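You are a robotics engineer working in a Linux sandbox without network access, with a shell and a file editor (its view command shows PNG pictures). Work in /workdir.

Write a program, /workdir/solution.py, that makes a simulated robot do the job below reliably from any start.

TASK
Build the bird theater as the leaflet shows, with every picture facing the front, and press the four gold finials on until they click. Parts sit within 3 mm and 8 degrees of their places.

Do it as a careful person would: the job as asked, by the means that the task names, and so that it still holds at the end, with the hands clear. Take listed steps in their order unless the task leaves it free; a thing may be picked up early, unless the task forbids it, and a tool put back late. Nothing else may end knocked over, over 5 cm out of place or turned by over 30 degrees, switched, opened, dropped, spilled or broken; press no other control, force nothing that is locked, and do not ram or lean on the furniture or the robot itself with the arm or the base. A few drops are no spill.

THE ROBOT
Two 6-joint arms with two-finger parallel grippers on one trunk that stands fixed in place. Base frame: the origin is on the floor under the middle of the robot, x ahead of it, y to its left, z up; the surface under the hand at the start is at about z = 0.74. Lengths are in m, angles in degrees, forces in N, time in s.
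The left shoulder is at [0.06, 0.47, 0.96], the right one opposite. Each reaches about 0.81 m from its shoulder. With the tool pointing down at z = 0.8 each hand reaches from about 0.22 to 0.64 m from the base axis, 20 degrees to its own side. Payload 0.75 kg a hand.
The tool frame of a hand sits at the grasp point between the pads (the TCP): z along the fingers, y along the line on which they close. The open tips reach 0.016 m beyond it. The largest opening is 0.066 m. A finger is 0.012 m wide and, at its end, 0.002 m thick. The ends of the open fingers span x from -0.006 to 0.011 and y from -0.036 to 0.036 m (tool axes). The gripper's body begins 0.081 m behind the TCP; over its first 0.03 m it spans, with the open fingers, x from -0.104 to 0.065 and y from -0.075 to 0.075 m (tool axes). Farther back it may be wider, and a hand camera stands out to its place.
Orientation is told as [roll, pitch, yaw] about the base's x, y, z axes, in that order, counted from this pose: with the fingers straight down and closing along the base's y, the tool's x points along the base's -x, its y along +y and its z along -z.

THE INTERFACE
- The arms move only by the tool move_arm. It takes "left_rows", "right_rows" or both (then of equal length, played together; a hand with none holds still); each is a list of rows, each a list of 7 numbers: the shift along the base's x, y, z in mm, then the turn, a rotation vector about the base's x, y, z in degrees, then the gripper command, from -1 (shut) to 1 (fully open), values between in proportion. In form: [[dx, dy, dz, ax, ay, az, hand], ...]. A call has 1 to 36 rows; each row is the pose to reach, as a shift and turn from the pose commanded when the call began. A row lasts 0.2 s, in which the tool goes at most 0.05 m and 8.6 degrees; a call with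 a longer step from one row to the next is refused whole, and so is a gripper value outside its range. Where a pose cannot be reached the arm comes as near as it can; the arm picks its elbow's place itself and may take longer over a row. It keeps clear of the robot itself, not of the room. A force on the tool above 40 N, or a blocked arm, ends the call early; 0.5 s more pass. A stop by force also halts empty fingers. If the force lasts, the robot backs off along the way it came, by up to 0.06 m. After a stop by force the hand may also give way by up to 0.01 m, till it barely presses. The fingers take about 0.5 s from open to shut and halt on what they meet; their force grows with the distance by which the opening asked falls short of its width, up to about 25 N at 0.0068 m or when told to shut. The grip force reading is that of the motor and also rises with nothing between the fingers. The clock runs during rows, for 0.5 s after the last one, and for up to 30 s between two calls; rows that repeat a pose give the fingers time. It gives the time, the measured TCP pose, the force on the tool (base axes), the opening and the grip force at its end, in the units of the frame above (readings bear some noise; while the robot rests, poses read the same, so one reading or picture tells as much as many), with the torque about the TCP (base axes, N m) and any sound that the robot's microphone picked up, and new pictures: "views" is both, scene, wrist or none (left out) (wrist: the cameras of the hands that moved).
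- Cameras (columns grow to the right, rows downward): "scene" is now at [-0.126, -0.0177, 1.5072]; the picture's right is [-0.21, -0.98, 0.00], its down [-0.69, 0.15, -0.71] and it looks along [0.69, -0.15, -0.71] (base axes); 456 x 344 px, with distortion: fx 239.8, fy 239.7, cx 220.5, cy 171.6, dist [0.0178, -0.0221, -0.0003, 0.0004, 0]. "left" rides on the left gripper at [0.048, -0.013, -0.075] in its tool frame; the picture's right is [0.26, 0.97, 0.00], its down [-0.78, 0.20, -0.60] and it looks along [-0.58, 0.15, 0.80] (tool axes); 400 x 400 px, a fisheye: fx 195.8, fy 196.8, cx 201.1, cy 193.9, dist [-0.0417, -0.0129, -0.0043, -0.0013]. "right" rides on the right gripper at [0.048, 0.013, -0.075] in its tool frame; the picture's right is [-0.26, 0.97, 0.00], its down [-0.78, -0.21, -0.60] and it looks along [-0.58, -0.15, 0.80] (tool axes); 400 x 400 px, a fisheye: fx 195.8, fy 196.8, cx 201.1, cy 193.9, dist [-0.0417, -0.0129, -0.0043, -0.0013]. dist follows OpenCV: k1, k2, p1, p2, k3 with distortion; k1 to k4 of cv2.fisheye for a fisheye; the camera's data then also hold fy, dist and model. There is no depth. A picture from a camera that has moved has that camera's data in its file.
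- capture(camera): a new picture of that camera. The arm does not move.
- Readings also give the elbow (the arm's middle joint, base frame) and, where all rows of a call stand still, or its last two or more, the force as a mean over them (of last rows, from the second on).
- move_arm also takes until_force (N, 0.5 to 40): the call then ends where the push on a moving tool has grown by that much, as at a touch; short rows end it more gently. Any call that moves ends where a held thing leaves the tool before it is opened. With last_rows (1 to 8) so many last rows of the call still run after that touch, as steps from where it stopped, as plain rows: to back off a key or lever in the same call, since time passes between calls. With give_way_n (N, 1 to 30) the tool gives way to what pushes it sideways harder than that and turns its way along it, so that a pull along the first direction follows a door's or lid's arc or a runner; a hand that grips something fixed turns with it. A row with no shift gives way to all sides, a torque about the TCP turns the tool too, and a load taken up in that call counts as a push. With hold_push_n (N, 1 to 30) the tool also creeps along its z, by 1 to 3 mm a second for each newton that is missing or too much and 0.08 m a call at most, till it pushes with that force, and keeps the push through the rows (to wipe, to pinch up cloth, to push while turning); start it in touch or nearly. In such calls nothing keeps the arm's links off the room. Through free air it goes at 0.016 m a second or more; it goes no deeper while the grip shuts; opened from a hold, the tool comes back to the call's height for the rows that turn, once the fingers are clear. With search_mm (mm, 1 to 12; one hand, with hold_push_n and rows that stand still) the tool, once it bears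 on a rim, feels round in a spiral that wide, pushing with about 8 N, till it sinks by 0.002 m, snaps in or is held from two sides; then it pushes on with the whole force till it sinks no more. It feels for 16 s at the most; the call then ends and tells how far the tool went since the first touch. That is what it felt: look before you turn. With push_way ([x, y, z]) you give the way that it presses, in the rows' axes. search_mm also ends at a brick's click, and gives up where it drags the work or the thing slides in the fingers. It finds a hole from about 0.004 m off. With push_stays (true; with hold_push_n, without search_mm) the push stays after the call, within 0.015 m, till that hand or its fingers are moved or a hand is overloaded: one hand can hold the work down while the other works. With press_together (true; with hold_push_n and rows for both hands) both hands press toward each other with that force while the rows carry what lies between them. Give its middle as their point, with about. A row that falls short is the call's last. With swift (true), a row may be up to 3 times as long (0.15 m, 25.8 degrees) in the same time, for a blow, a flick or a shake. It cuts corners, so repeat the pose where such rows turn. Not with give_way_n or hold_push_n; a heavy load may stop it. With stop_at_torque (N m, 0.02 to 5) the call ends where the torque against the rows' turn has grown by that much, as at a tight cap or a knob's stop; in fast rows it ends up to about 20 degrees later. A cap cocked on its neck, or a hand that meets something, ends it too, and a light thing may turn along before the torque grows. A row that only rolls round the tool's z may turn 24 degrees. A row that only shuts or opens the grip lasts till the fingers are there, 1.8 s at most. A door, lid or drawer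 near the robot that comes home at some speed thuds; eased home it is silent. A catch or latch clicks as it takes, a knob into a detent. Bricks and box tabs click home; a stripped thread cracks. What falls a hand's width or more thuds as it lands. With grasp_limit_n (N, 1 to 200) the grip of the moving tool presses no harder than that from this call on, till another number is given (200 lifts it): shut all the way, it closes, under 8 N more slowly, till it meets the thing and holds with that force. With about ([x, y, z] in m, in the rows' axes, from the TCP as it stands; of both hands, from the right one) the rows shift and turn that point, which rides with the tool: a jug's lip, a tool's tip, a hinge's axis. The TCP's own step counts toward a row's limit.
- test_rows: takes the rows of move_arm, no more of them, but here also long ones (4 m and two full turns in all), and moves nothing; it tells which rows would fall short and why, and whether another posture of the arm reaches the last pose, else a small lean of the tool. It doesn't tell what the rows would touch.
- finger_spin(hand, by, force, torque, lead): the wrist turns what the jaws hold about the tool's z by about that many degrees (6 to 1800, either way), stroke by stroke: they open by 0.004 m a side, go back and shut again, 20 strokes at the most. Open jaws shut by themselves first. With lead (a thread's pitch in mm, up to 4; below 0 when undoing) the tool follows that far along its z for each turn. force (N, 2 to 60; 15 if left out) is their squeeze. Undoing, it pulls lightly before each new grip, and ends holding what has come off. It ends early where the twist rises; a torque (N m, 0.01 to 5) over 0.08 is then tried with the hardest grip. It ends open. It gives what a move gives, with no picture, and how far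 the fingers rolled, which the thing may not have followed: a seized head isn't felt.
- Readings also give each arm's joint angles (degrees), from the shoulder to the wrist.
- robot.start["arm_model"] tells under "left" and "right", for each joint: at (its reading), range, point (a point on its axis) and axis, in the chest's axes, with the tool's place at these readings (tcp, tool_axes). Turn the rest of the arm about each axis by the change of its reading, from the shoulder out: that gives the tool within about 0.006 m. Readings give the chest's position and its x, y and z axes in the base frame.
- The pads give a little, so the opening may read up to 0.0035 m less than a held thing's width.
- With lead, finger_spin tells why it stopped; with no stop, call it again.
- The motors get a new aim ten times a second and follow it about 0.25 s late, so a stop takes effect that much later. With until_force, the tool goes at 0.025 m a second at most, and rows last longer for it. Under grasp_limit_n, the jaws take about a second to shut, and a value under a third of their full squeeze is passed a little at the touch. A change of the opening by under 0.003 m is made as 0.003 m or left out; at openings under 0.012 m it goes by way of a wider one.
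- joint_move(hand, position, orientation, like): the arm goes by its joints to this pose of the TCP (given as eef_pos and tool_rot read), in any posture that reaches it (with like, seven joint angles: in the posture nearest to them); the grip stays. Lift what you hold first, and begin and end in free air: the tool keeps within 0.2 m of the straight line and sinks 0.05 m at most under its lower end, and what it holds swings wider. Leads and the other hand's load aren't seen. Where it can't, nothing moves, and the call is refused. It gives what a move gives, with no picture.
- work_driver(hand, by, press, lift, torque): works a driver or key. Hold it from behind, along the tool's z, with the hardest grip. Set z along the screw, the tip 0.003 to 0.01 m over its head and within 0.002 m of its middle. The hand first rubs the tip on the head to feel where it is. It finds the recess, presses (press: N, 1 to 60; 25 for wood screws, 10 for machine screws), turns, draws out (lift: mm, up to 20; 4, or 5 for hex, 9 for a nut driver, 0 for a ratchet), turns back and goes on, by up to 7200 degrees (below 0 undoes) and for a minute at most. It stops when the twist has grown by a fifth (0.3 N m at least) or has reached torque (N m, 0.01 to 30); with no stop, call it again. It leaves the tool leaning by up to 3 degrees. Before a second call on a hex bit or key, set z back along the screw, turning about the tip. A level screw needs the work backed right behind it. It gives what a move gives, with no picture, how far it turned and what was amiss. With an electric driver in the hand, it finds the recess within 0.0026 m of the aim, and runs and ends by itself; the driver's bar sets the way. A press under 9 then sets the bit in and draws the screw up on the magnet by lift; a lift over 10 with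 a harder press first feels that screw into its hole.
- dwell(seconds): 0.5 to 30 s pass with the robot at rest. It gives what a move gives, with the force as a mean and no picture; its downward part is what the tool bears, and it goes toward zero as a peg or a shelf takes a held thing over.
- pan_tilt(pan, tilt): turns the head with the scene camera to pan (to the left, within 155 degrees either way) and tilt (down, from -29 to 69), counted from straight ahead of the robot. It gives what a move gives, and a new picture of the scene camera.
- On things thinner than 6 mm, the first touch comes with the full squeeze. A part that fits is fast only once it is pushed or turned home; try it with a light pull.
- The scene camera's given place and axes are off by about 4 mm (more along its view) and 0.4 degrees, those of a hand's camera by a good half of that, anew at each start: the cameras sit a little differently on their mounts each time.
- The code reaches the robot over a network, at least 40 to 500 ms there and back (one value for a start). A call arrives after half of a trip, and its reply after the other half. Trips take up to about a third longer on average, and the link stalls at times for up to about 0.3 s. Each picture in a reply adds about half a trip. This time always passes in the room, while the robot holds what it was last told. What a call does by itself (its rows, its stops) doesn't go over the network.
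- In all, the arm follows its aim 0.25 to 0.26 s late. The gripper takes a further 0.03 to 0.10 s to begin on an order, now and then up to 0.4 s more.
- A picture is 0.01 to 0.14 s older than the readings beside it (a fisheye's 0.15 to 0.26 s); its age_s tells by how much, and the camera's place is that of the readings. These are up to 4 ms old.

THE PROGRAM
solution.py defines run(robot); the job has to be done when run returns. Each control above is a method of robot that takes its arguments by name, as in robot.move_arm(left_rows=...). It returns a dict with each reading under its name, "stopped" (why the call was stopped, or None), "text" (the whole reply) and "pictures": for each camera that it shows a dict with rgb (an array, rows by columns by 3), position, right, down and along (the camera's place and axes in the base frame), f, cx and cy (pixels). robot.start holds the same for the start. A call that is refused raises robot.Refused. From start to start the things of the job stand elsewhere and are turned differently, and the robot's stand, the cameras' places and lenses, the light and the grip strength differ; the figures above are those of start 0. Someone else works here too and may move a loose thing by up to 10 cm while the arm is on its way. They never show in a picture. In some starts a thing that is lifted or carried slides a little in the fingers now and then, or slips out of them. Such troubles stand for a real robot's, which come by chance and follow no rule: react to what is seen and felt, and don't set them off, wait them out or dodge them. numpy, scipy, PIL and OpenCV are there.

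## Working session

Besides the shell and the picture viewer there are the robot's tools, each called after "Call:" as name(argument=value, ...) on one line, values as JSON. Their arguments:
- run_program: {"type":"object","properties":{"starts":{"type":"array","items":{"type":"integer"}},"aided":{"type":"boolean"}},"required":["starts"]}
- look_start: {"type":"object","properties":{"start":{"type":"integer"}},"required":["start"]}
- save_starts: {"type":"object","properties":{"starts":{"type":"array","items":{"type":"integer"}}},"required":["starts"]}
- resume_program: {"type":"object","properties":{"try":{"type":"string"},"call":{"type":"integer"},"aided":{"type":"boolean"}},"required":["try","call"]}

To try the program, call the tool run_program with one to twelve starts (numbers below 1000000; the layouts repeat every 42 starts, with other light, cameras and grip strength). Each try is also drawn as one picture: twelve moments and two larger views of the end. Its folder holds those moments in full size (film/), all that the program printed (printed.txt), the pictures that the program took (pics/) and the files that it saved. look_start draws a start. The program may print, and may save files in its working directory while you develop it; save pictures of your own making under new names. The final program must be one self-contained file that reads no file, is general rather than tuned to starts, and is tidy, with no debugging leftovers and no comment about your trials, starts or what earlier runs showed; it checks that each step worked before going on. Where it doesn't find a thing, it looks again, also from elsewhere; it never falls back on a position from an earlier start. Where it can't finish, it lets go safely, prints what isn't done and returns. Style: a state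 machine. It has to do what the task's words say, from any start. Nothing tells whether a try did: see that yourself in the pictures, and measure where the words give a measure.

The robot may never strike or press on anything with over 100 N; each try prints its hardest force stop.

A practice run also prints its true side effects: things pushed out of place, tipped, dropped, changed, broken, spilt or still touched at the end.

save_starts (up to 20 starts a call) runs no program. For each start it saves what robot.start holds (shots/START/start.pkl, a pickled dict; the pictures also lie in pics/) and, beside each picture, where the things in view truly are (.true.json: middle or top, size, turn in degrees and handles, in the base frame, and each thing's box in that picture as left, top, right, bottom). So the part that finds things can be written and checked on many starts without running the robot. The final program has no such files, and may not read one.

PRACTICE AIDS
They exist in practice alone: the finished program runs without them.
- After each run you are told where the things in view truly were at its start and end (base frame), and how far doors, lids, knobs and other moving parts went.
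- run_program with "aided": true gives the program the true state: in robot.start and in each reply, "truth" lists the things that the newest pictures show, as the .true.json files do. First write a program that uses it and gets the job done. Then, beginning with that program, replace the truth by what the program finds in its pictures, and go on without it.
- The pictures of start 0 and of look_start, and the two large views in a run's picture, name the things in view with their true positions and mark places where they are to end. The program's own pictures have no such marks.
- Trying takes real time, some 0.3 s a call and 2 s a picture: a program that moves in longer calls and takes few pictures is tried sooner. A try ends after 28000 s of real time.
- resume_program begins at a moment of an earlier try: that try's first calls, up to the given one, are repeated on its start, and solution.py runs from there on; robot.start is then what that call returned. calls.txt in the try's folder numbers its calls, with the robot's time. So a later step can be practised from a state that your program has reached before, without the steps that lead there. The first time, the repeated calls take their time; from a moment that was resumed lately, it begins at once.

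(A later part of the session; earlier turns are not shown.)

```bash
cd /workdir/dev; cat src/10_geometry.py src/20_drawing.py src/30_kit.py
```

```text
"""Builds the bird theater.

Every picture is compared with a drawing of the kit. One Kalman filter turns the offsets between
drawn and seen edges into the poses of the parts and into the errors of the arms and cameras. A
state machine works through the leaflet on top of that. Lengths are in mm.
"""
import itertools
from collections import namedtuple

import cv2
import numpy as np
from scipy.spatial import ConvexHull
from scipy.spatial.transform import Rotation

# ---------------------------------------------------------------------------------------------
# Poses: 4 x 4 matrices. A twist is a shift followed by a rotation vector.
# ---------------------------------------------------------------------------------------------
X, Y, Z = np.eye(3)
DEG = np.pi / 180


def pose(rotation=np.eye(3), place=(0, 0, 0)):
    T = np.eye(4)
    T[:3, :3], T[:3, 3] = rotation, place
    return T


def shift(x=0.0, y=0.0, z=0.0):
    return pose(place=(x, y, z))


def turn(axis, degrees):
    return pose(cv2.Rodrigues(np.asarray(axis, float) * degrees * DEG)[0])


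def inv(T):
    return pose(T[:3, :3].T, -T[:3, :3].T @ T[:3, 3])


def apply(T, points):
    return np.asarray(points) @ T[:3, :3].T + T[:3, 3]


def exp(twist):
    return pose(cv2.Rodrigues(np.array(twist[3:], float))[0], twist[:3])


def log(T):
    return np.r_[T[:3, 3], Rotation.from_matrix(T[:3, :3]).as_rotvec()]


def adjoint(T):
    A = np.zeros((6, 6))
    A[:3, :3] = A[3:, 3:] = T[:3, :3]
    A[:3, 3:] = np.cross(T[:3, 3], T[:3, :3].T).T
    return A


def difference(start, end):
    """The shift and the turn, both in the outer frame's axes, that lead from one pose to another."""
    return np.r_[end[:3, 3] - start[:3, 3], log(end @ inv(start))[3:]]


def displaced(T, change):
    return pose(exp(change)[:3, :3] @ T[:3, :3], T[:3, 3] + change[:3])


def heading(T):
    return np.arctan2(T[1, 0], T[0, 0]) / DEG


def spread(mm, degrees):
    """Standard deviations of a pose; each argument is one number or one for each axis."""
    return np.r_[np.ones(3) * mm, np.ones(3) * degrees * DEG]


norm = np.linalg.norm

# ---------------------------------------------------------------------------------------------
# Arm kinematics, counted from the shoulder
# ---------------------------------------------------------------------------------------------
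SHOULDER = {'left': shift(60, 470, 960), 'right': shift(60, -470, 960)}
JOINT_SIGNS = {'left': np.array([-1, 1, 1, -1, 1, -1]), 'right': np.ones(6)}
JOINT_RANGE = np.array([[-170, -100, 5, -170, -100, -170], [170, 68, 172, 170, 122, 170]]) * DEG
UPPER_ARM, FOREARM, WRIST_TO_TCP = np.array([59.5, 0, 300]), 300, 199.7
LINKS = [(Z, shift()), (Y, shift()), (Y, shift(*UPPER_ARM) @ turn(Y, -90)),
         (X, shift(FOREARM)), (Y, shift()), (X, shift())]
FLANGE = shift(WRIST_TO_TCP) @ turn(Y, 90)
MASSES = {1: (0.8, UPPER_ARM / 2), 2: (0.75, X * FOREARM / 2), 5: (0.9, X * 80)}


def forward(q):
    """The tool's pose, the twist of each joint and the weight's torque on it (N m)."""
    T, twists, load = np.eye(4), np.zeros((6, 6)), np.zeros(6)
    for j, (axis, link) in enumerate(LINKS):
        T = T @ link @ turn(axis, q[j] / DEG)
        w = T[:3, :3] @ axis
        twists[:, j] = np.r_[np.cross(T[:3, 3], w), w]
        if j in MASSES:
            mass, middle = MASSES[j]
            rise = twists[2] + np.cross(twists[3:].T, apply(T, middle))[:, 2]
            load -= mass * 9.81e-3 * rise
    return T @ FLANGE, twists, load


def inverse(T, near):
    """The joint angles nearest to the given ones that reach a pose, or None."""
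    flange = T @ inv(FLANGE)
    x, y, z = flange[:3, 3]
    upper, crank = norm(UPPER_ARM), np.arctan2(UPPER_ARM[0], UPPER_ARM[2])
    cosine = (x * x + y * y + z * z - upper ** 2 - FOREARM ** 2) / (2 * upper * FOREARM)
    if abs(cosine) > 1:
        return None
    bend = np.arccos(cosine)
    q1, q3 = np.arctan2(y, x), bend + crank
    q2 = np.arctan2(np.hypot(x, y), z) - np.arctan2(FOREARM * np.sin(bend), upper + FOREARM * cosine) - crank
    M = inv(turn(Z, q1 / DEG) @ turn(Y, (q2 + q3) / DEG - 90)) @ flange
    options = [np.array([q1, q2, q3, np.arctan2(s * M[1, 0], -s * M[2, 0]), s * np.arccos(np.clip(M[0, 0], -1, 1)),
                         np.arctan2(s * M[0, 1], s * M[0, 2])]) for s in (1, -1)]
    return min(options, key=lambda q: np.abs(q - near).sum())


def tool_jacobian(T, twists):
    """How the joints shift the TCP and turn the tool, in the shoulder's axes."""
    return adjoint(shift(*-T[:3, 3])) @ twists


# ---------------------------------------------------------------------------------------------
# Drawing what a camera should see
# ---------------------------------------------------------------------------------------------
class Lens:
    """Projection of one camera, with its pixels' rays sorted into square tiles."""
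    TILE = 8

    def __init__(self, picture):
        self.focal = np.array([picture['f'], picture['fy']])
        self.middle = np.array([picture['cx'], picture['cy']])
        self.dist = np.array(picture['dist'], float)
        self.fisheye = picture['model'] == 'fisheye'
        self.height, self.width = picture['rgb'].shape[:2]
        self.tiles = {fine: self.tiled_rays(fine) for fine in (1, 2)}

    def bulge(self, angle):
        return np.polyval(np.r_[self.dist[::-1], 1], angle * angle)

    def project(self, points):
        if self.fisheye:
            radius = np.maximum(norm(points[..., :2], axis=-1, keepdims=True), 1e-9)
            angle = np.minimum(np.arctan2(radius, points[..., 2:]), 1.4)
            return self.middle + self.focal * points[..., :2] * angle * self.bulge(angle) / radius
        k1, k2, p1, p2, k3 = self.dist
        flat = np.clip(points[..., :2] / np.maximum(points[..., 2:], 1e-3), -1.3, 1.3)
        u = (flat * flat).sum(-1, keepdims=True)
        scale = 1 + u * (k1 + u * (k2 + u * k3)) + 2 * (flat @ [p2, p1])[..., None]
        return self.middle + self.focal * (flat * scale + u * [p2, p1])

    def rays(self, pixels):
        seen = (np.asarray(pixels, float) - self.middle) / self.focal
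        if self.fisheye:
            radius = np.maximum(norm(seen, axis=-1, keepdims=True), 1e-9)
            angle = bent = np.minimum(radius, 1.1)
            for _ in range(8):
                angle = bent / self.bulge(angle)
            return np.concatenate([seen / radius * np.sin(angle), np.cos(angle)], -1)
        rays = np.concatenate([seen, np.ones_like(seen[..., :1])], -1)
        for _ in range(6):
            rays[..., :2] += seen - (self.project(rays) - self.middle) / self.focal
        return rays / norm(rays, axis=-1, keepdims=True)

    def slope(self, points, normals):
        """How far each point's pixel goes along its normal for each part of a twist."""
        pixels = self.project(points)
        moved = np.stack([((self.project(points + 0.01 * axis) - pixels) * normals).sum(1) for axis in (X, Y, Z)], 1)
        return np.hstack([moved, np.cross(points, moved)]) / 0.01

    def tiled_rays(self, fine):
        n, rows, columns = self.TILE * fine, self.height // self.TILE, self.width // self.TILE
        pixels = (np.stack(np.meshgrid(np.arange(columns * n), np.arange(rows * n)), -1) + 0.5) / fine - 0.5
        rays = self.rays(pixels).reshape(rows, n, columns, n, 3).transpose(4, 0, 2, 1, 3).reshape(3, -1, n * n)
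        middles = rays.mean(2)
        return rays.astype(np.float32), (middles / norm(middles, axis=0)).astype(np.float32)

    def untile(self, values, fine):
        n = self.TILE * fine
        return values.reshape(self.height // self.TILE, -1, n, n).transpose(0, 2, 1, 3).reshape(self.height * fine, -1)


class Solid:
    """A coloured convex solid. faces: (normal, colour) pairs; keep: tells which points are not cut away."""

    def __init__(self, corners, colour, faces=(), keep=None):
        hull = ConvexHull(np.asarray(corners, float))
        planes = hull.equations[np.unique(hull.equations.round(4) + 0.0, axis=0, return_index=True)[1]]
        self.corners, self.triangles = hull.points, hull.points[hull.simplices]
        self.normals, self.offsets, self.keep = planes[:, :3], -planes[:, 3], keep
        self.middle, self.half = (self.corners.max(0) + self.corners.min(0)) / 2, np.ptp(self.corners, axis=0) / 2
        self.radius = norm(self.corners - self.middle, axis=1).max()
        self.colours = np.tile(np.array(colour, float), (len(planes), 1))
        for normal, shade in faces:
            self.colours[self.normals @ normal > 0.9] = shade

    def distance(self, points):
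        return (points @ self.normals.T - self.offsets).max(-1)

    def surface(self, pitch):
        """Points about a pitch apart on the solid's faces."""
        points = []
        for triangle in self.triangles:
            n = int(norm(triangle - np.roll(triangle, 1, 0), axis=1).max() / pitch) + 1
            points.append(np.array([(i, j, n - i - j) for i in range(n + 1) for j in range(n + 1 - i)]) @ triangle / n)
        points = np.vstack(points)
        return points[np.unique(np.floor(points / pitch), axis=0, return_index=True)[1]]


def box(xs, ys, zs, colour, top=None, **more):
    more.setdefault('faces', [] if top is None else [(Z, top)])
    return Solid(list(itertools.product(xs, ys, zs)), colour, **more)


def lathe(x, y, profile, colour, sides=12, **more):
    """A solid turned about an upright axis; profile: (radius, height) pairs."""
    grow = 2 / (1 + np.cos(np.pi / sides))
    return Solid([(x + grow * r * np.cos(a), y + grow * r * np.sin(a), z)
                  for r, z in profile for a in np.arange(sides) * 2 * np.pi / sides], colour, **more)


def cast(rays, normals, room):
    """For rays from the origin at the solid normals . x <= room: nearness, the same per front face, and hits."""
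    nearness = (normals / room[:, None]).astype(np.float32) @ rays
    fronts = nearness[room < 0]
    entry = fronts.min(0)
    return entry, fronts, entry > nearness[room >= 0].max(0, initial=0)


def draw(lens, camera, things, fine=1):
    """Colour, inverse distance and index of the thing at each pixel. things: (solids, pose) pairs."""
    rays, middles = lens.tiles[fine]
    nearest, face = np.zeros(rays.shape[1:], np.float32), np.zeros(rays.shape[1:], np.int32)
    colours, owners = [np.array([TABLE])], [-1]
    tile_angle, per_tile = 0.92 * lens.TILE / lens.focal[0], rays.shape[2]
    for index, (solids, T) in enumerate(things):
        to_camera, eye = camera[:3, :3].T @ T[:3, :3], apply(inv(T), camera[:3, 3])
        for solid in solids:
            room, normals = solid.offsets - solid.normals @ eye + 1e-6, solid.normals @ to_camera.T
            wider = room + tile_angle * (norm(solid.middle - eye) + solid.radius)
            if room.min() > -6:
                continue
            tiles = np.flatnonzero(cast(middles, normals, wider)[2]) if wider.min() < 0 else np.arange(len(nearest))
            if not len(tiles):
                continue
            some = rays[:, tiles].reshape(3, -1)
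            entry, fronts, hit = cast(some, normals, room)
            hit = np.flatnonzero(hit & (entry > nearest[tiles].ravel()))
            if solid.keep:
                hit = hit[solid.keep((some[:, hit] / entry[hit]).T @ to_camera + eye)]
            at = tiles[hit // per_tile], hit % per_tile
            nearest[at], face[at] = entry[hit], len(owners) + fronts[:, hit].argmin(0)
            upward = solid.normals[room < 0] @ T[2, :3]
            colours.append(solid.colours[room < 0] * (0.72 + 0.28 * upward[:, None]))
            owners += [index] * len(upward)
    face = lens.untile(face, fine)
    rgb = cv2.resize(np.vstack(colours).astype(np.float32)[face], (lens.width, lens.height), interpolation=cv2.INTER_AREA)
    return rgb, lens.untile(nearest, fine)[::fine, ::fine], np.array(owners)[face[::fine, ::fine]]


# ---------------------------------------------------------------------------------------------
# Matching a drawing's edges with a picture
# ---------------------------------------------------------------------------------------------
OPPONENT = np.array([[1 / 3, 1 / 3, 1 / 3], [0.9, -0.9, 0], [0.45, 0.45, -0.9]], np.float32)


def sample(image, pixels, mode=cv2.INTER_LINEAR):
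    flat = pixels.reshape(len(pixels), -1, 2).astype(np.float32)
    values = cv2.remap(image.astype(np.float32), flat[..., 0], flat[..., 1], mode, borderMode=cv2.BORDER_REPLICATE)
    return values.reshape(pixels.shape[:-1] + image.shape[2:])


def along(pixels, normals, steps):
    return pixels[:, None] + np.asarray(steps)[:, None] * normals[:, None]


def summit(before, here, after):
    """Where the parabola through three values has its top, counted from the middle one."""
    return np.clip(0.5 * (before - after) / np.minimum(before - 2 * here + after, -1e-6), -0.5, 0.5)


def free_of_robot(rgb):
    """The pixels that show neither the black robot nor the dark rim of a fisheye picture."""
    soft = cv2.GaussianBlur(rgb, (0, 0), 1.2)
    dark = ((soft.max(2) < 52) & (np.ptp(soft, axis=2) < 12)).astype(np.uint8)
    _, labels, stats, _ = cv2.connectedComponentsWithStats(cv2.morphologyEx(dark, cv2.MORPH_OPEN, np.ones((5, 5))))
    large = (labels > 0) & (stats[labels, cv2.CC_STAT_AREA] > 1200)
    return cv2.dilate(large.astype(np.uint8), np.ones((3, 3))) == 0


def balanced(rgb, drawn, usable):
    """The picture with the drawing's brightness and colour cast."""
    if usable.sum() < 200:
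        return rgb
    return (rgb / np.median((rgb[usable][::7] + 1) / (drawn[usable][::7] + 1), axis=0)).astype(np.float32)


def find_edges(image, usable):
    """Pixels and normals of evenly spaced points on the straight edges of a drawing."""
    gx, gy = cv2.Sobel(image, -1, 1, 0) / 8, cv2.Sobel(image, -1, 0, 1) / 8
    xx, yy, xy = [cv2.GaussianBlur(t.sum(2), (0, 0), 0.8) for t in (gx * gx, gy * gy, gx * gy)]
    strength = np.sqrt((gx * gx + gy * gy).sum(2))
    v, u = np.nonzero((strength > 3.5) & (np.hypot(xx - yy, 2 * xy) > 0.75 * (xx + yy)) & usable)
    angle = 0.5 * np.arctan2(2 * xy[v, u], (xx - yy)[v, u])
    pixels, normals = np.stack([u, v], 1).astype(float), np.stack([np.cos(angle), np.sin(angle)], 1)
    if not 0 < len(pixels) < 32000:
        return pixels[:0], normals[:0]
    before, here, after = sample(strength, along(pixels, normals, (-1, 0, 1))).T
    ridge = np.flatnonzero((here >= before) & (here > after))
    ridge = ridge[np.unique(v[ridge] // 3 * 1000 + u[ridge] // 3, return_index=True)[1]]
    return (pixels + normals * summit(before, here, after)[:, None])[ridge], normals[ridge]


class Edges:
    """Edge points of a drawing, each with the shifts along its normal at which the picture looks alike."""

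    def __init__(self, lens, rgb, usable, drawing, reach, blur):
        drawn, nearness, owners = drawing
        usable = cv2.erode(usable.astype(np.uint8), np.ones((5, 5))) > 0
        wanted = cv2.GaussianBlur(drawn @ OPPONENT.T, (0, 0), np.hypot(blur, 1))
        seen = cv2.GaussianBlur(balanced(rgb, drawn, usable & (owners >= 0)) @ OPPONENT.T, (0, 0), blur)
        self.pixels, self.normals = pixels, normals = find_edges(wanted, usable)
        if not len(pixels):
            return
        sides, each = along(pixels, normals, (-1.2, 1.2)), np.arange(len(pixels))
        near = sample(nearness, sides, cv2.INTER_NEAREST)
        self.owners = sample(owners, sides, cv2.INTER_NEAREST)[each, near.argmax(1)].astype(int)
        self.points = lens.rays(pixels) / np.maximum(near.max(1), 3e-4)[:, None]

        def profile(image, length):
            line = along(pixels, normals, np.arange(-length - 0.5, length + 1))
            aside = normals[:, None, ::-1] * [1.2, -1.2]
            return np.diff(sum(sample(image, line + k * aside) for k in (-1, 0, 1)), axis=1) / 3

        half = max(3, round(2.2 * np.hypot(blur, 1)))
        window = np.sqrt(np.hanning(2 * half + 5)[2:-2])
        a = profile(wanted, half) * window[:, None]
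        b = np.lib.stride_tricks.sliding_window_view(profile(seen, half + reach), 2 * half + 1, axis=1) * window
        ab, aa, bb = np.einsum('ntc,ndct->nd', a, b), (a * a).sum((1, 2))[:, None], (b * b).sum((2, 3)) + 6
        alike = np.clip(ab / np.sqrt(aa * bb), 0, 1) ** 4 * 2 * np.sqrt(aa * bb) / (aa + bb)
        response, steps = ab / bb ** 0.25, np.arange(1 - reach, reach)
        before, here, after = response[:, :-2], response[:, 1:-1], response[:, 2:]
        peaks = (here >= before) & (here > after) & (sample(usable, along(pixels, normals, steps)) > 0.9)
        self.shifts, self.alike = steps + summit(before, here, after), alike[:, 1:-1] * peaks
        self.contrast = np.minimum(np.sqrt(aa[:, 0]) / 25, 1)

    def choose(self, expected, width):
        """For each point the likeliest shift near the expected one, and the trust in it."""
        weights = self.alike * np.exp(-0.5 * ((self.shifts - expected[:, None]) / width[:, None]) ** 2)
        best = np.arange(len(weights)), weights.argmax(1)
        return self.shifts[best], weights[best] / (weights.sum(1) + 0.15)


# ---------------------------------------------------------------------------------------------
# The kit. The board's frame lies on its top under the middle of the floor; a part's frame lies
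# in the middle of its underside, turned as in the finished theater.
# ---------------------------------------------------------------------------------------------
TABLE, TAN, WALNUT = (165, 170, 168), (190, 165, 128), (165, 122, 95)
BOARD_TOP = 750
CORNERS = [(1, 1), (-1, 1), (1, -1), (-1, -1)]
SEAT, FLOOR_TOP, WALL_TOP, ROOF_TOP, POST_TOP = 4, 14, 100, 104, 115
POST_X, POST_Y = 55, 67
FINIAL_RADIUS, FINIAL_LENGTH = 8.25, 22
RACK = (-110, -195)
RACK_SLOTS = [(-110, -135), (-110, -195), (-110, -255)]
STANDS = [(95, 165), (35, 300), (-10, 165), (-90, 300), (-115, 165)]
SLOTS = {'robin': (10.5, -12), 'flower': (-10.5, 26), 'fern': (-31.5, -30)}
GROOVES = {'sky card': 42, 'green card': 21, 'yellow card': 0, 'brown card': -21, 'red card': -42}
WALLS = {'wall 1': shift(0, -POST_Y, FLOOR_TOP), 'wall 2': shift(0, POST_Y, FLOOR_TOP) @ turn(Z, 180)}
FINIALS = ['finial 1', 'finial 2', 'finial 3', 'finial 4']
CARD_BACK = (240, 205, 145)


def both(half, middle=0.0):
    return middle - half, middle + half


def board_solids():
    solids = [box(both(150), both(370), (-10, 0), (140, 110, 70), TAN),
              box(both(13, RACK[0]), both(85, RACK[1]), (0, 14), (170, 135, 75), (250, 215, 155)),
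              box((-145, -125), both(52), (-1, 0.02), (255, 245, 180))]
    solids += [box(both(2, x), both(8.6, y), (13, 14.02), (70, 50, 20)) for x, y in RACK_SLOTS]
    for x, y in STANDS:
        solids += [box(both(9, x), both(30, y), (0, 20), (150, 120, 65), (235, 205, 155)),
                   box(both(11.7, x), both(30, y), (0, SEAT), (150, 120, 65), (200, 175, 130))]
    for a, b in CORNERS:
        solids += [box((a * x, a * 76.5), (b * y, b * 90.5), (0, 6), (90, 55, 40), (140, 105, 88))
                   for x, y in ((68.5, 58.5), (44.5, 82.5))]
    return solids


def floor_solids():
    solids = [box(both(68), both(82), (0, FLOOR_TOP), (90, 55, 40), WALNUT),
              box((-68.02, -67), both(35), (3, 12), (130, 120, 85))]
    solids += [lathe(a * POST_X, b * POST_Y, [(3, FLOOR_TOP), (3, POST_TOP - 4), (1, POST_TOP)], (235, 190, 120))
               for a, b in CORNERS]
    for (x, y), colour in zip(SLOTS.values(), [(255, 150, 75), (180, 135, 225), (135, 185, 90)]):
        solids.append(box(both(2, x), both(8.6, y), (FLOOR_TOP - 1, FLOOR_TOP + 0.02), (30, 18, 12)))
        solids += [lathe(x, dot, [(3.65, FLOOR_TOP - 1), (3.65, FLOOR_TOP + 0.05)], colour) for dot in both(13.5, y)]
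    return solids


def wall_solids():
    pine = dict(colour=(205, 165, 100), faces=[(Z, (255, 238, 185))])
    solids = [box(both(63), (-7, 4), (0, 86), **pine), box(both(44), (-7.02, -6), (10, 76), (215, 205, 155))]
    for left in np.arange(-63, 63, 21):
        solids.append(Solid([(x, y, z) for z, gap in ((0, 1.5), (79, 1.5), (86, 3.6)) for y in (4, 9)
                             for x in (left + gap * (left > -63), left + 21 - gap * (left < 42))], **pine))
    solids += [box(both(1.5, x), (4, 8), (0, 79), (50, 32, 12)) for x in GROOVES.values()]
    return solids + [lathe(x, 0, [(3.55, 85), (3.55, 86.02)], (60, 42, 18)) for x in both(POST_X)]


def card_solids(colour, window=None):
    def frame(points):
        return (np.abs((points[:, 1:] - (0, 43)) / window) ** 2.6).sum(1) > 1

    rim = np.minimum(np.array(colour) * 1.3 + 20, 255)
    return [box(both(1), both(62), (0, 85), colour, faces=[(X, CARD_BACK), (Z, rim)], keep=window and frame)]


def oval(y, z, half_width, half_height):
    return [(y + half_width * np.cos(a), z + half_height * np.sin(a)) for a in np.arange(16) * np.pi / 8]


def cutout_solids(rim, stem_colour, stem_top, *figure):
    foot = [(stem_colour, itertools.product(both(8), (0, 12))), (stem_colour, itertools.product(both(5), (12, stem_top)))]
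    return [Solid([(x, y, z) for y, z in outline for x in both(1.5)], rim, [(X, CARD_BACK), (-X, colour)])
            for colour, outline in foot + list(figure)]


def roof_solids():
    return [box(both(66), both(80), (0, 4), (30, 60, 65), (80, 138, 138)),
            box(both(44), both(54), (1, 4.02), (250, 246, 220)),
            box(both(8.5), both(22), (4, 22), (110, 70, 45), (150, 105, 80))
            ] + [lathe(a * POST_X, b * POST_Y, [(3.8, 1), (3.8, 4.02)], (100, 85, 65)) for a, b in CORNERS]


def finial_solids():
    dome = [(FINIAL_RADIUS * np.cos(a), 14 + 8 * np.sin(a)) for a in np.array([0, 11, 23, 36, 52, 76]) * DEG]
    return [lathe(0, 0, [(FINIAL_RADIUS, 0)] + dome, (225, 175, 62), sides=24),
            lathe(0, 0, [(3.5, -0.02), (3.5, 1)], (70, 45, 10), sides=8)]


SOLIDS = {
    'board': board_solids(), 'floor': floor_solids(), 'roof': roof_solids(),
    'sky card': card_solids((165, 188, 200)) + [box((-1.02, 0), both(61.9), (0.1, 25), (90, 115, 58))],
    'green card': card_solids((72, 112, 50), (34, 23)),
    'yellow card': card_solids((195, 150, 38), (40, 26)), 'brown card': card_solids((118, 71, 35), (46.5, 27.5)),
    'red card': card_solids((122, 38, 32), (49.5, 31)),
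    'robin': cutout_solids((130, 85, 50), (85, 50, 25), 37, ((130, 65, 30), oval(-8, 56, 6.3, 6.3)),
                           ((110, 60, 30), [(14, 34), (15, 36), (7, 50), (-2, 55), (-12, 48), (-8, 39)])),
    'flower': cutout_solids((100, 130, 72), (40, 60, 25), 28, ((105, 72, 118), oval(0, 38.3, 13.8, 13.8))),
    'fern': cutout_solids((75, 110, 60), (40, 60, 25), 20, ((78, 103, 40), oval(0, 33, 10, 16))),
    **dict.fromkeys(WALLS, wall_solids()), **dict.fromkeys(FINIALS, finial_solids())}

# The hand, in its tool frame. A finger's y counts from its pad.
BLACK = (20, 20, 20)
FINGERTIP = np.array([3.5, 0, 16.5])
FINGER_OUTLINE = np.array([[14.34, 13.3, -10], [8.92, 0.58, 17.95], [-0.87, 0.11, 16.73], [-15.66, 4.14, -25]])
FINGER_SECTIONS = [((-1, 9), (0, 1.5), 16.7), ((-10.5, 14.4), (2.5, 13.4), -10), ((-18, 19), (4, 21), -30),
                   ((-28, 29), (4, 27), -50), ((-24, 24), (4, 27), -81)]
FINGER = {s: [Solid([(x, s * y, z) for xs, ys, z in pair for x in xs for y in ys], BLACK)
              for pair in zip(FINGER_SECTIONS, FINGER_SECTIONS[1:])] for s in (1, -1)}
PALM = [box(both(28), both(76), (-110, -81), BLACK), box((-104, -28), both(32), (-140, -84), BLACK),
        box(both(34), both(34), (-230, -110), BLACK)]
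CAMERA_HOUSING = box((43, 65), both(24), (-95, -71), BLACK)
FINGER_POINTS = np.vstack([solid.surface(4) for solid in FINGER[1]])
PALM_POINTS = np.vstack([solid.surface(6) for solid in PALM + [CAMERA_HOUSING]])
```

```bash
cd /workdir/dev; cat src/40_belief.py src/45_search.py
```

```text
# ---------------------------------------------------------------------------------------------
# What the robot believes about itself and the things
# ---------------------------------------------------------------------------------------------
class Unknown:
    """A vector or a pose that the filter estimates."""

    def __init__(self, belief, value, sigma):
        size = len(belief.cov)
        self.belief, self.span = belief, slice(size, size + 6)
        belief.cov = np.pad(belief.cov, (0, 6))
        belief.unknowns.append(self)
        self.reset(value, sigma)

    def reset(self, value, sigma):
        self.value = np.array(value, float)
        self.belief.cov[self.span] = self.belief.cov[:, self.span] = 0
        self.loosen(sigma)

    def loosen(self, sigma, frame=np.eye(4)):
        """Adds doubt; for a pose it may be given in another frame that rides on it."""
        root = adjoint(frame) * sigma
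        self.belief.cov[self.span, self.span] += root @ root.T

    def fade(self, keep, sigma):
        """Forgets a part of what is known about a vector that wanders about zero."""
        self.value *= keep
        self.belief.cov[self.span] *= keep
        self.belief.cov[:, self.span] *= keep
        self.loosen(sigma * np.sqrt(1 - keep ** 2))

    def nudge(self, step):
        self.value = self.value + step[self.span] if self.value.ndim == 1 else self.value @ exp(step[self.span])


class Body:
    """A rigid thing whose pose is estimated relative to what carries it (None: the room)."""

    def __init__(self, belief, name, carrier, local, sigma):
        self.belief, self.name, self.carrier, self.lost = belief, name, carrier, False
        self.local = Unknown(belief, local, sigma)

    def place(self, carrier, local, sigma):
        self.carrier, self.lost = carrier, False
        self.local.reset(local, sigma)

    def locate(self):
        """The pose, and its twist for each entry of the filter's state."""
        T, slopes = self.carrier.locate() if self.carrier else (np.eye(4), np.zeros((6, len(self.belief.cov))))
        T = T @ self.local.value
        slopes[:, self.local.span] += adjoint(T)
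        return T, slopes

    @property
    def pose(self):
        return (self.carrier.pose if self.carrier else np.eye(4)) @ self.local.value


class Belief:
    """A Kalman filter that is fed with the edges in pictures."""
    STAGES = [(24, 2.0, 1), (14, 1.5, 1), (7, 1.0, 1), (4, 0.6, 2)]     # reach, blur, fineness of the drawing
    MODEL_ERROR = np.diag(spread(0.1, 0.08) ** 2)

    def __init__(self):
        self.cov, self.unknowns = np.zeros((0, 0)), []

    def nudge(self, step):
        for unknown in self.unknowns:
            unknown.nudge(step)

    def measure(self, slopes, misses, sigma):
        """An ordinary Kalman update, which gives little weight to a wild measurement."""
        crossed = self.cov @ slopes.T
        weights = np.linalg.inv(slopes @ crossed + np.diag(np.square(sigma)))
        gain = crossed @ weights / max(1, misses @ weights @ misses / (10 * len(misses)))
        self.cov = self.cov - gain @ crossed.T
        self.cov = (self.cov + self.cov.T) / 2
        self.nudge(gain @ misses)

    def edges(self, lens, rgb, usable, camera, bodies, hands, stage):
        """The bodies' edge points, the slopes of their pixels by each body's twist, and those by the state."""
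        reach, blur, fine = stage
        eye, eye_slopes = camera.locate()
        located = [body.locate() for body in bodies]
        things = [(SOLIDS[body.name], T) for body, (T, _) in zip(bodies, located)]
        drawing = draw(lens, eye, things + hands, fine)
        edges = Edges(lens, rgb, usable & (drawing[2] < len(bodies)), drawing, reach, blur)
        if not len(edges.pixels):
            return None
        edges.contrast *= (edges.owners >= 0) & (edges.owners < len(bodies))
        edges.owners = np.clip(edges.owners, 0, len(bodies) - 1)
        to_camera = np.array([adjoint(inv(eye) @ T) for T, _ in located])
        by_twist = np.einsum('ni,nij->nj', lens.slope(edges.points, edges.normals), to_camera[edges.owners])
        return edges, by_twist, np.array([adjoint(inv(T)) @ (slopes - eye_slopes) for T, slopes in located])

    def observe(self, lens, rgb, camera, bodies, hands):
        """Fits the state to a picture. Gives for each body how much of its edges showed and the share that fitted."""
        usable, known, moved = free_of_robot(rgb), np.linalg.inv(self.cov), np.zeros(len(self.cov))
        index, report, information = 2, {body.name: (0, 0) for body in bodies}, known
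        first = True
        while index < len(self.STAGES):
            found = self.edges(lens, rgb, usable, camera, bodies, hands, self.STAGES[index])
            if found is None:
                break
            edges, by_twist, by_state = found
            member = (edges.owners == np.arange(len(bodies))[:, None]) * edges.contrast
            twist_cov = (by_state @ self.cov @ by_state.transpose(0, 2, 1))[edges.owners]
            doubt = np.sqrt(np.einsum('ni,nij,nj->n', by_twist, twist_cov, by_twist))
            if first:
                first = False
                worst = (member @ doubt / (member.sum(1) + 5)).max()
                if worst > 2.5:
                    index = 0 if worst > 6 else 1
                    continue
            reach, step = self.STAGES[index][0], np.zeros(len(moved))
            for width in np.geomspace(0.6 * reach, max(0.6, reach / 8), 7):
                expected = (by_twist * (by_state @ step)[edges.owners]).sum(1)
                shifts, trust = edges.choose(expected, np.minimum(width, 3 * doubt + 1))
                share = member @ trust / (member.sum(1) + 1e-6)
                weights = member * trust * np.clip(share[:, None] / 0.15 - 1, 0.02, 1) / (2 * width) ** 2
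                stiffness = np.einsum('bn,ni,nj->bij', weights, by_twist, by_twist, optimize=True)
                soften = np.linalg.inv(np.eye(6) + stiffness @ self.MODEL_ERROR)
                stacked = by_state.reshape(-1, len(moved))
                information = known + stacked.T @ (soften @ stiffness @ by_state).reshape(stacked.shape)
                pull = stacked.T @ (soften @ (weights * shifts @ by_twist)[..., None]).ravel()
                step = np.linalg.solve(information, pull - known @ moved)
            self.nudge(step)
            moved += step
            report = {body.name: pair for body, pair in zip(bodies, zip(member.sum(1), share))}
            index += 1
        self.cov = np.linalg.inv(information)
        self.cov = (self.cov + self.cov.T) / 2
        return report


# ---------------------------------------------------------------------------------------------
# Searching a picture for a thing whose place is not known
# ---------------------------------------------------------------------------------------------
def flat_poses(xs, ys, yaws, rest=np.eye(4)):
    """All poses on a grid, for a thing that rests in a given way."""
    poses = np.repeat([turn(Z, yaw) @ rest for yaw in yaws], len(xs) * len(ys), axis=0)
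    poses[:, :2, 3] += np.tile(list(itertools.product(xs, ys)), (len(yaws), 1))
    return poses


def skin(solids, count):
    """About so many points on a thing's outside, with their normals, their colours and the area of each."""
    edges = [np.diff(solid.triangles, axis=1) for solid in solids]
    areas = [norm(np.cross(e[:, 0], e[:, 1]), axis=1) / 2 for e in edges]
    random, found, each = np.random.default_rng(0), [], np.concatenate(areas).sum() / count
    for solid, area in zip(solids, areas):
        triangles = solid.triangles[random.choice(len(area), round(area.sum() / each), p=area / area.sum())]
        points = np.einsum('nk,nkc->nc', random.dirichlet(np.ones(3), len(triangles)), triangles)
        faces = (points @ solid.normals.T - solid.offsets).argmax(1)
        outside = np.min([other.distance(points + 0.01 * solid.normals[faces]) for other in solids], axis=0) > 0
        outside &= solid.keep(points) if solid.keep else True
        found.append(np.hstack([points, solid.normals[faces], solid.colours[faces]])[outside])
    return np.hsplit(random.permutation(np.vstack(found)), 3) + [each]


def moved_points(poses, points):
    return points @ poses[:, :3, :3].transpose(0, 2, 1) + poses[:, None, :3, 3]


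def find_board(lens, rgb, eye):
    """The board's pose at which its colours and the table's around it agree best with a picture, and how well."""
    points = np.array(list(itertools.product(range(-186, 190, 12), range(-410, 420, 20), [0.0])))
    on_floor, on_board = [(np.abs(points[:, :2]) < half).all(1) for half in ((68, 82), (150, 370))]
    points[:, 2] = np.where(on_floor, FLOOR_TOP, np.where(on_board, 0, -10))
    colours = np.where(on_floor[:, None], WALNUT, np.where(on_board[:, None], TAN, TABLE))
    weights = (1 + 3.0 * on_floor)[:, None]
    image, free = cv2.GaussianBlur(tones(rgb), (0, 0), 1.5), free_of_robot(rgb)
    best = shift(500, 0, BOARD_TOP)
    for reach, pitch, yaws in ((240, 20, (-10, 0, 10)), (20, 5, (-6, -4, -2, 0, 2, 4, 6))):
        grid = np.arange(-reach, reach + 1, pitch)
        poses, scores = best @ flat_poses(grid, grid, yaws), []
        for some in np.array_split(poses, len(poses) // 200):
            pixels = lens.project(moved_points(inv(eye) @ some, points))
            w = weights * sample(free, pixels)[..., None] + 1e-6
            a, b = [c - (c * w).sum(1, keepdims=True) / w.sum(1, keepdims=True)
                    for c in (np.clip(sample(image, pixels) - tones(colours.mean(0)), -4, 4), tones(colours)[None])]
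            scores.append((w * a * b).sum((1, 2)) / np.sqrt((w * a * a).sum((1, 2)) * (weights * b * b).sum((1, 2))))
        best, score = poses[np.concatenate(scores).argmax()], np.concatenate(scores).max()
    return best, score


def tones(rgb):
    """Colours, counted from the board's, on a scale on which one step is about what light and shade do."""
    tone = np.log((np.asarray(rgb) + 20) / (np.array(TAN) + 20)) @ OPPONENT.T
    chroma = norm(tone[..., 1:], axis=-1, keepdims=True) + 1e-6
    return np.concatenate([tone[..., :1] / 0.22, tone[..., 1:] * np.log1p(chroma / 0.16) / (0.3 * chroma)], -1).astype(np.float32)


def unlike(seen, expected):
    return 1 - np.exp(-((seen - expected) ** 2).sum(-1) / 8)


class View:
    """A picture, with the camera's pose and the hands' solids counted from the board."""

    def __init__(self, lens, rgb, eye, hands):
        self.lens, self.rgb, self.eye, self.hands, self.free = lens, rgb, eye, hands, free_of_robot(rgb)
        self.drawn = self.nearness = self.usable = self.seen = self.plain = self.strange = None

    def expect(self, known):
        """Finds the pixels that the known things do not account for."""
        things = [(SOLIDS[name], T) for name, T in known.items()]
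        self.drawn, self.nearness, owners = draw(self.lens, self.eye, things + self.hands)
        self.usable = self.free & (owners < len(things))
        self.seen = tones(cv2.GaussianBlur(balanced(self.rgb, self.drawn, self.usable & (owners >= 0)), (0, 0), 0.7))
        self.plain = tones(cv2.GaussianBlur(self.drawn, (0, 0), 1.1))
        self.strange = unlike(self.seen, self.plain)

    def skim(self, name, poses, count):
        """For many poses of a part, judged by some points on it: the pixels that it accounts for, and its size."""
        points, normals, colours, area = SKINS[name]
        area *= max(1, len(points) / count)
        points, normals, colours = [values[:count].astype(np.float32) for values in (points, normals, colours)]
        layers, rates = np.dstack([self.seen, self.strange]), []
        for some in np.array_split(poses.astype(np.float32), len(poses) * len(points) // 100000 + 1):
            local = inv(self.eye).astype(np.float32) @ some
            seen = moved_points(local, points)
            far, pixels = norm(seen, axis=2), self.lens.project(seen)
            size = np.maximum(-((normals @ local[:, :3, :3].transpose(0, 2, 1)) * seen).sum(2), 0) / far ** 3
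            size *= sample(self.usable, pixels) * (sample(self.nearness, pixels, cv2.INTER_NEAREST) * (far - 8) < 1)
            size *= (np.abs(pixels / (self.lens.width, self.lens.height) - 0.5) < 0.5).all(2)
            expected, shown = tones(colours * (0.72 + 0.28 * (some[:, 2, :3] @ normals.T))[..., None]), sample(layers, pixels)
            rates.append([(size * (shown[..., 3] - unlike(shown[..., :3], expected))).sum(1), size.sum(1)])
        return np.hstack(rates) * area * self.lens.focal[0] ** 2

    def weigh(self, name, T):
        """By how many pixels a part makes the drawing more like the picture, and by how many it could."""
        rgb, nearness, _ = draw(self.lens, self.eye, [(SOLIDS[name], T)])
        x, y, width, height = cv2.boundingRect(cv2.dilate((nearness > self.nearness).astype(np.uint8), np.ones((13, 13))))
        if not width:
            return 0.0, 0.0
        crop = np.s_[y:y + height, x:x + width]
        drawn = np.where((nearness > self.nearness)[crop][..., None], rgb[crop], self.drawn[crop])
        drawn, plain = [tones(cv2.GaussianBlur(image, (0, 0), 1.1)) for image in (drawn, self.drawn[crop])]
        gain = unlike(self.seen[crop], plain) - unlike(self.seen[crop], drawn)
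        return (gain * self.usable[crop]).sum(), (unlike(drawn, plain) * self.usable[crop]).sum()


Find = namedtuple('Find', 'gain presence pose')     # presence: from -1, surely not there, to 1, surely there
Fit = namedtuple('Fit', 'score pose')
PRESENT = 0.22


def agreement(reports, presence):
    """One figure for how well a part's edges and colours agree with some pictures."""
    counts, shares = np.array(reports).T
    return counts @ shares / (counts.sum() + 3) + 0.4 * presence


class Search:
    """Looks for a part in some views. All poses count from the board."""

    def __init__(self, views, known, name):
        self.views, self.known, self.name = views, known, name
        for view in views:
            view.expect(known)

    def weigh(self, T):
        gain, worth = np.sum([view.weigh(self.name, T) for view in self.views], axis=0)
        return Find(gain, gain / (worth + 10), T)

    def skim(self, poses, count):
        gains, sizes = np.array([view.skim(self.name, poses, count) for view in self.views]).transpose(1, 0, 2)
        weights = 1 / np.sqrt(sizes + 30)
        sizes = (sizes * weights).sum(0)
        return (gains * weights).sum(0) / (sizes + 0.5 * np.median(sizes) + 2)

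    def climb(self, T, pitch, angle):
        """The best pose near a given one, for a part that stays flat on what it lies on."""
        for part in (0.6, 0.4, 0.2, 0.1):
            steps = np.arange(-1, 2) * part
            poses = shift(*T[:3, 3]) @ flat_poses(steps * pitch, steps * pitch, steps * angle) @ pose(T[:3, :3])
            T = poses[self.skim(poses, 300).argmax()]
        return T

    def fit(self, T, sigma, frame):
        """The pose fitted to the edges in the two views that show most of the part."""
        belief = Belief()
        bodies = [Body(belief, name, None, known, spread(0.3, 0.2)) for name, known in self.known.items()]
        part, eye = Body(belief, self.name, None, T, spread(0.1, 0.1)), Body(belief, 'camera', None, np.eye(4), spread(1, 1))
        part.local.loosen(sigma, frame)
        reports = []
        for view in sorted(self.views, key=lambda view: view.weigh(self.name, T)[1])[-2:]:
            eye.place(None, view.eye, spread(0.5, 0.1))
            reports.append(belief.observe(view.lens, view.rgb, eye, bodies + [part], view.hands)[self.name])
        return Fit(agreement(reports, self.weigh(part.pose).presence), part.pose)

    def among(self, poses):
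        return max(map(self.weigh, poses), key=lambda find: find.gain)

    def likeliest(self, poses, count):
        poses = poses[np.argsort(-self.skim(poses, 12 if self.name in FINIALS else 30))[:300]]
        return poses[np.argsort(-self.skim(poses, 200))[:count]]

    def resting(self, rest, turns, xs, ys):
        """The best poses in which the part rests on the board in one way: it and its look-alike."""
        pitch, angle = (7, 30) if self.name in FINIALS else (18, 15)
        poses = flat_poses(np.arange(*xs, pitch), np.arange(*ys, pitch), range(0, turns, angle), rest)
        T = self.among([self.climb(T, pitch, angle) for T in self.likeliest(poses, 5)]).pose
        middle, sigma = T @ level_frame(self.name, T), spread((3, 3, 0), (0, 0, angle / 3 * (turns > 1)))
        twins = [middle @ turn(Z, yaw) @ inv(middle) @ T for yaw in (0, 90 if self.name == 'roof' else 180)[:turns]]
        return [self.fit(twin, sigma, level_frame(self.name, twin)).pose for twin in twins]

    def on_board(self, xs=both(145), ys=both(365)):
        """The part's pose in a stand or the rack, or else lying free."""
        finds = [self.among(SEATS[self.name])] if self.name in SEATS else []
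        if not finds or finds[0].presence < PRESENT:
            finds += [self.among(self.resting(rest, turns, xs, ys)) for rest, turns in RESTS[self.name]]
        return max(finds, key=lambda find: find.gain)

    def in_hand(self, T, tips):
        """The pose of a part that may have slid and turned between the fingertips."""
        slides = np.array([shift(x, 0, z) @ turn(Y, angle) for x in range(-15, 16, 3) for z in range(-9, 22, 3)
                           for angle in range(-40, 41, 5)])
        poses = [shift(z=z) @ T for z in (0, 5, -5, -10, -15, -20)] + list(self.likeliest(tips @ slides @ inv(tips) @ T, 2))
        return first_or_better([self.fit(P, spread((2, 0.2, 2), (0.5, 3, 0.5)), inv(P) @ tips) for P in poses])

    def in_guides(self, T, highest):
        """The pose of a part that sits at its goal or has stuck above it."""
        return first_or_better([self.fit(shift(z=z) @ T, spread((1, 1, 2), 1.5), shift(*MIDDLES[self.name]))
                                for z in np.arange(0, highest + 1, 5)])


def first_or_better(fits):
    """The first fit, unless another is clearly better."""
    best = max(fits, key=lambda fit: fit.score)
    return best if best.score > fits[0].score + 0.05 else fits[0]


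def level_frame(name, T):
    """A frame in a part's middle that has the axes of what the part's pose counts from."""
    return pose(T[:3, :3].T, MIDDLES[name])


def resting(name, turned):
    """The pose of a part that lies on the board, turned so, with its middle over the origin."""
    corners = apply(turned, np.vstack([solid.corners for solid in SOLIDS[name]]))
    return shift(*-apply(turned, MIDDLES[name])[:2], -corners[:, 2].min()) @ turned


SKINS = {name: skin(solids, 900 if name in WALLS else 350) for name, solids in SOLIDS.items() if name != 'board'}
MIDDLES = {name: (points.min(0) + points.max(0)) / 2 for name, (points, *_) in SKINS.items()}
SEATS = {name: [shift(x, y, SEAT) @ turn(Z, yaw) for x, y in seats for yaw in (0, 180)]
         for names, seats in ((GROOVES, STANDS), (SLOTS, RACK_SLOTS)) for name in names}
RESTS = {name: [(resting(name, turned), turns) for turned, turns in rests] for names, rests in (
    (['roof'], [(np.eye(4), 180)]),
    (WALLS, [(np.eye(4), 180)]),
    ([*GROOVES, *SLOTS], [(turn(Y, 90), 360), (turn(Y, -90), 360)]),
    (FINIALS, [(np.eye(4), 1), (turn(Y, 90), 180)])) for name in names}
```

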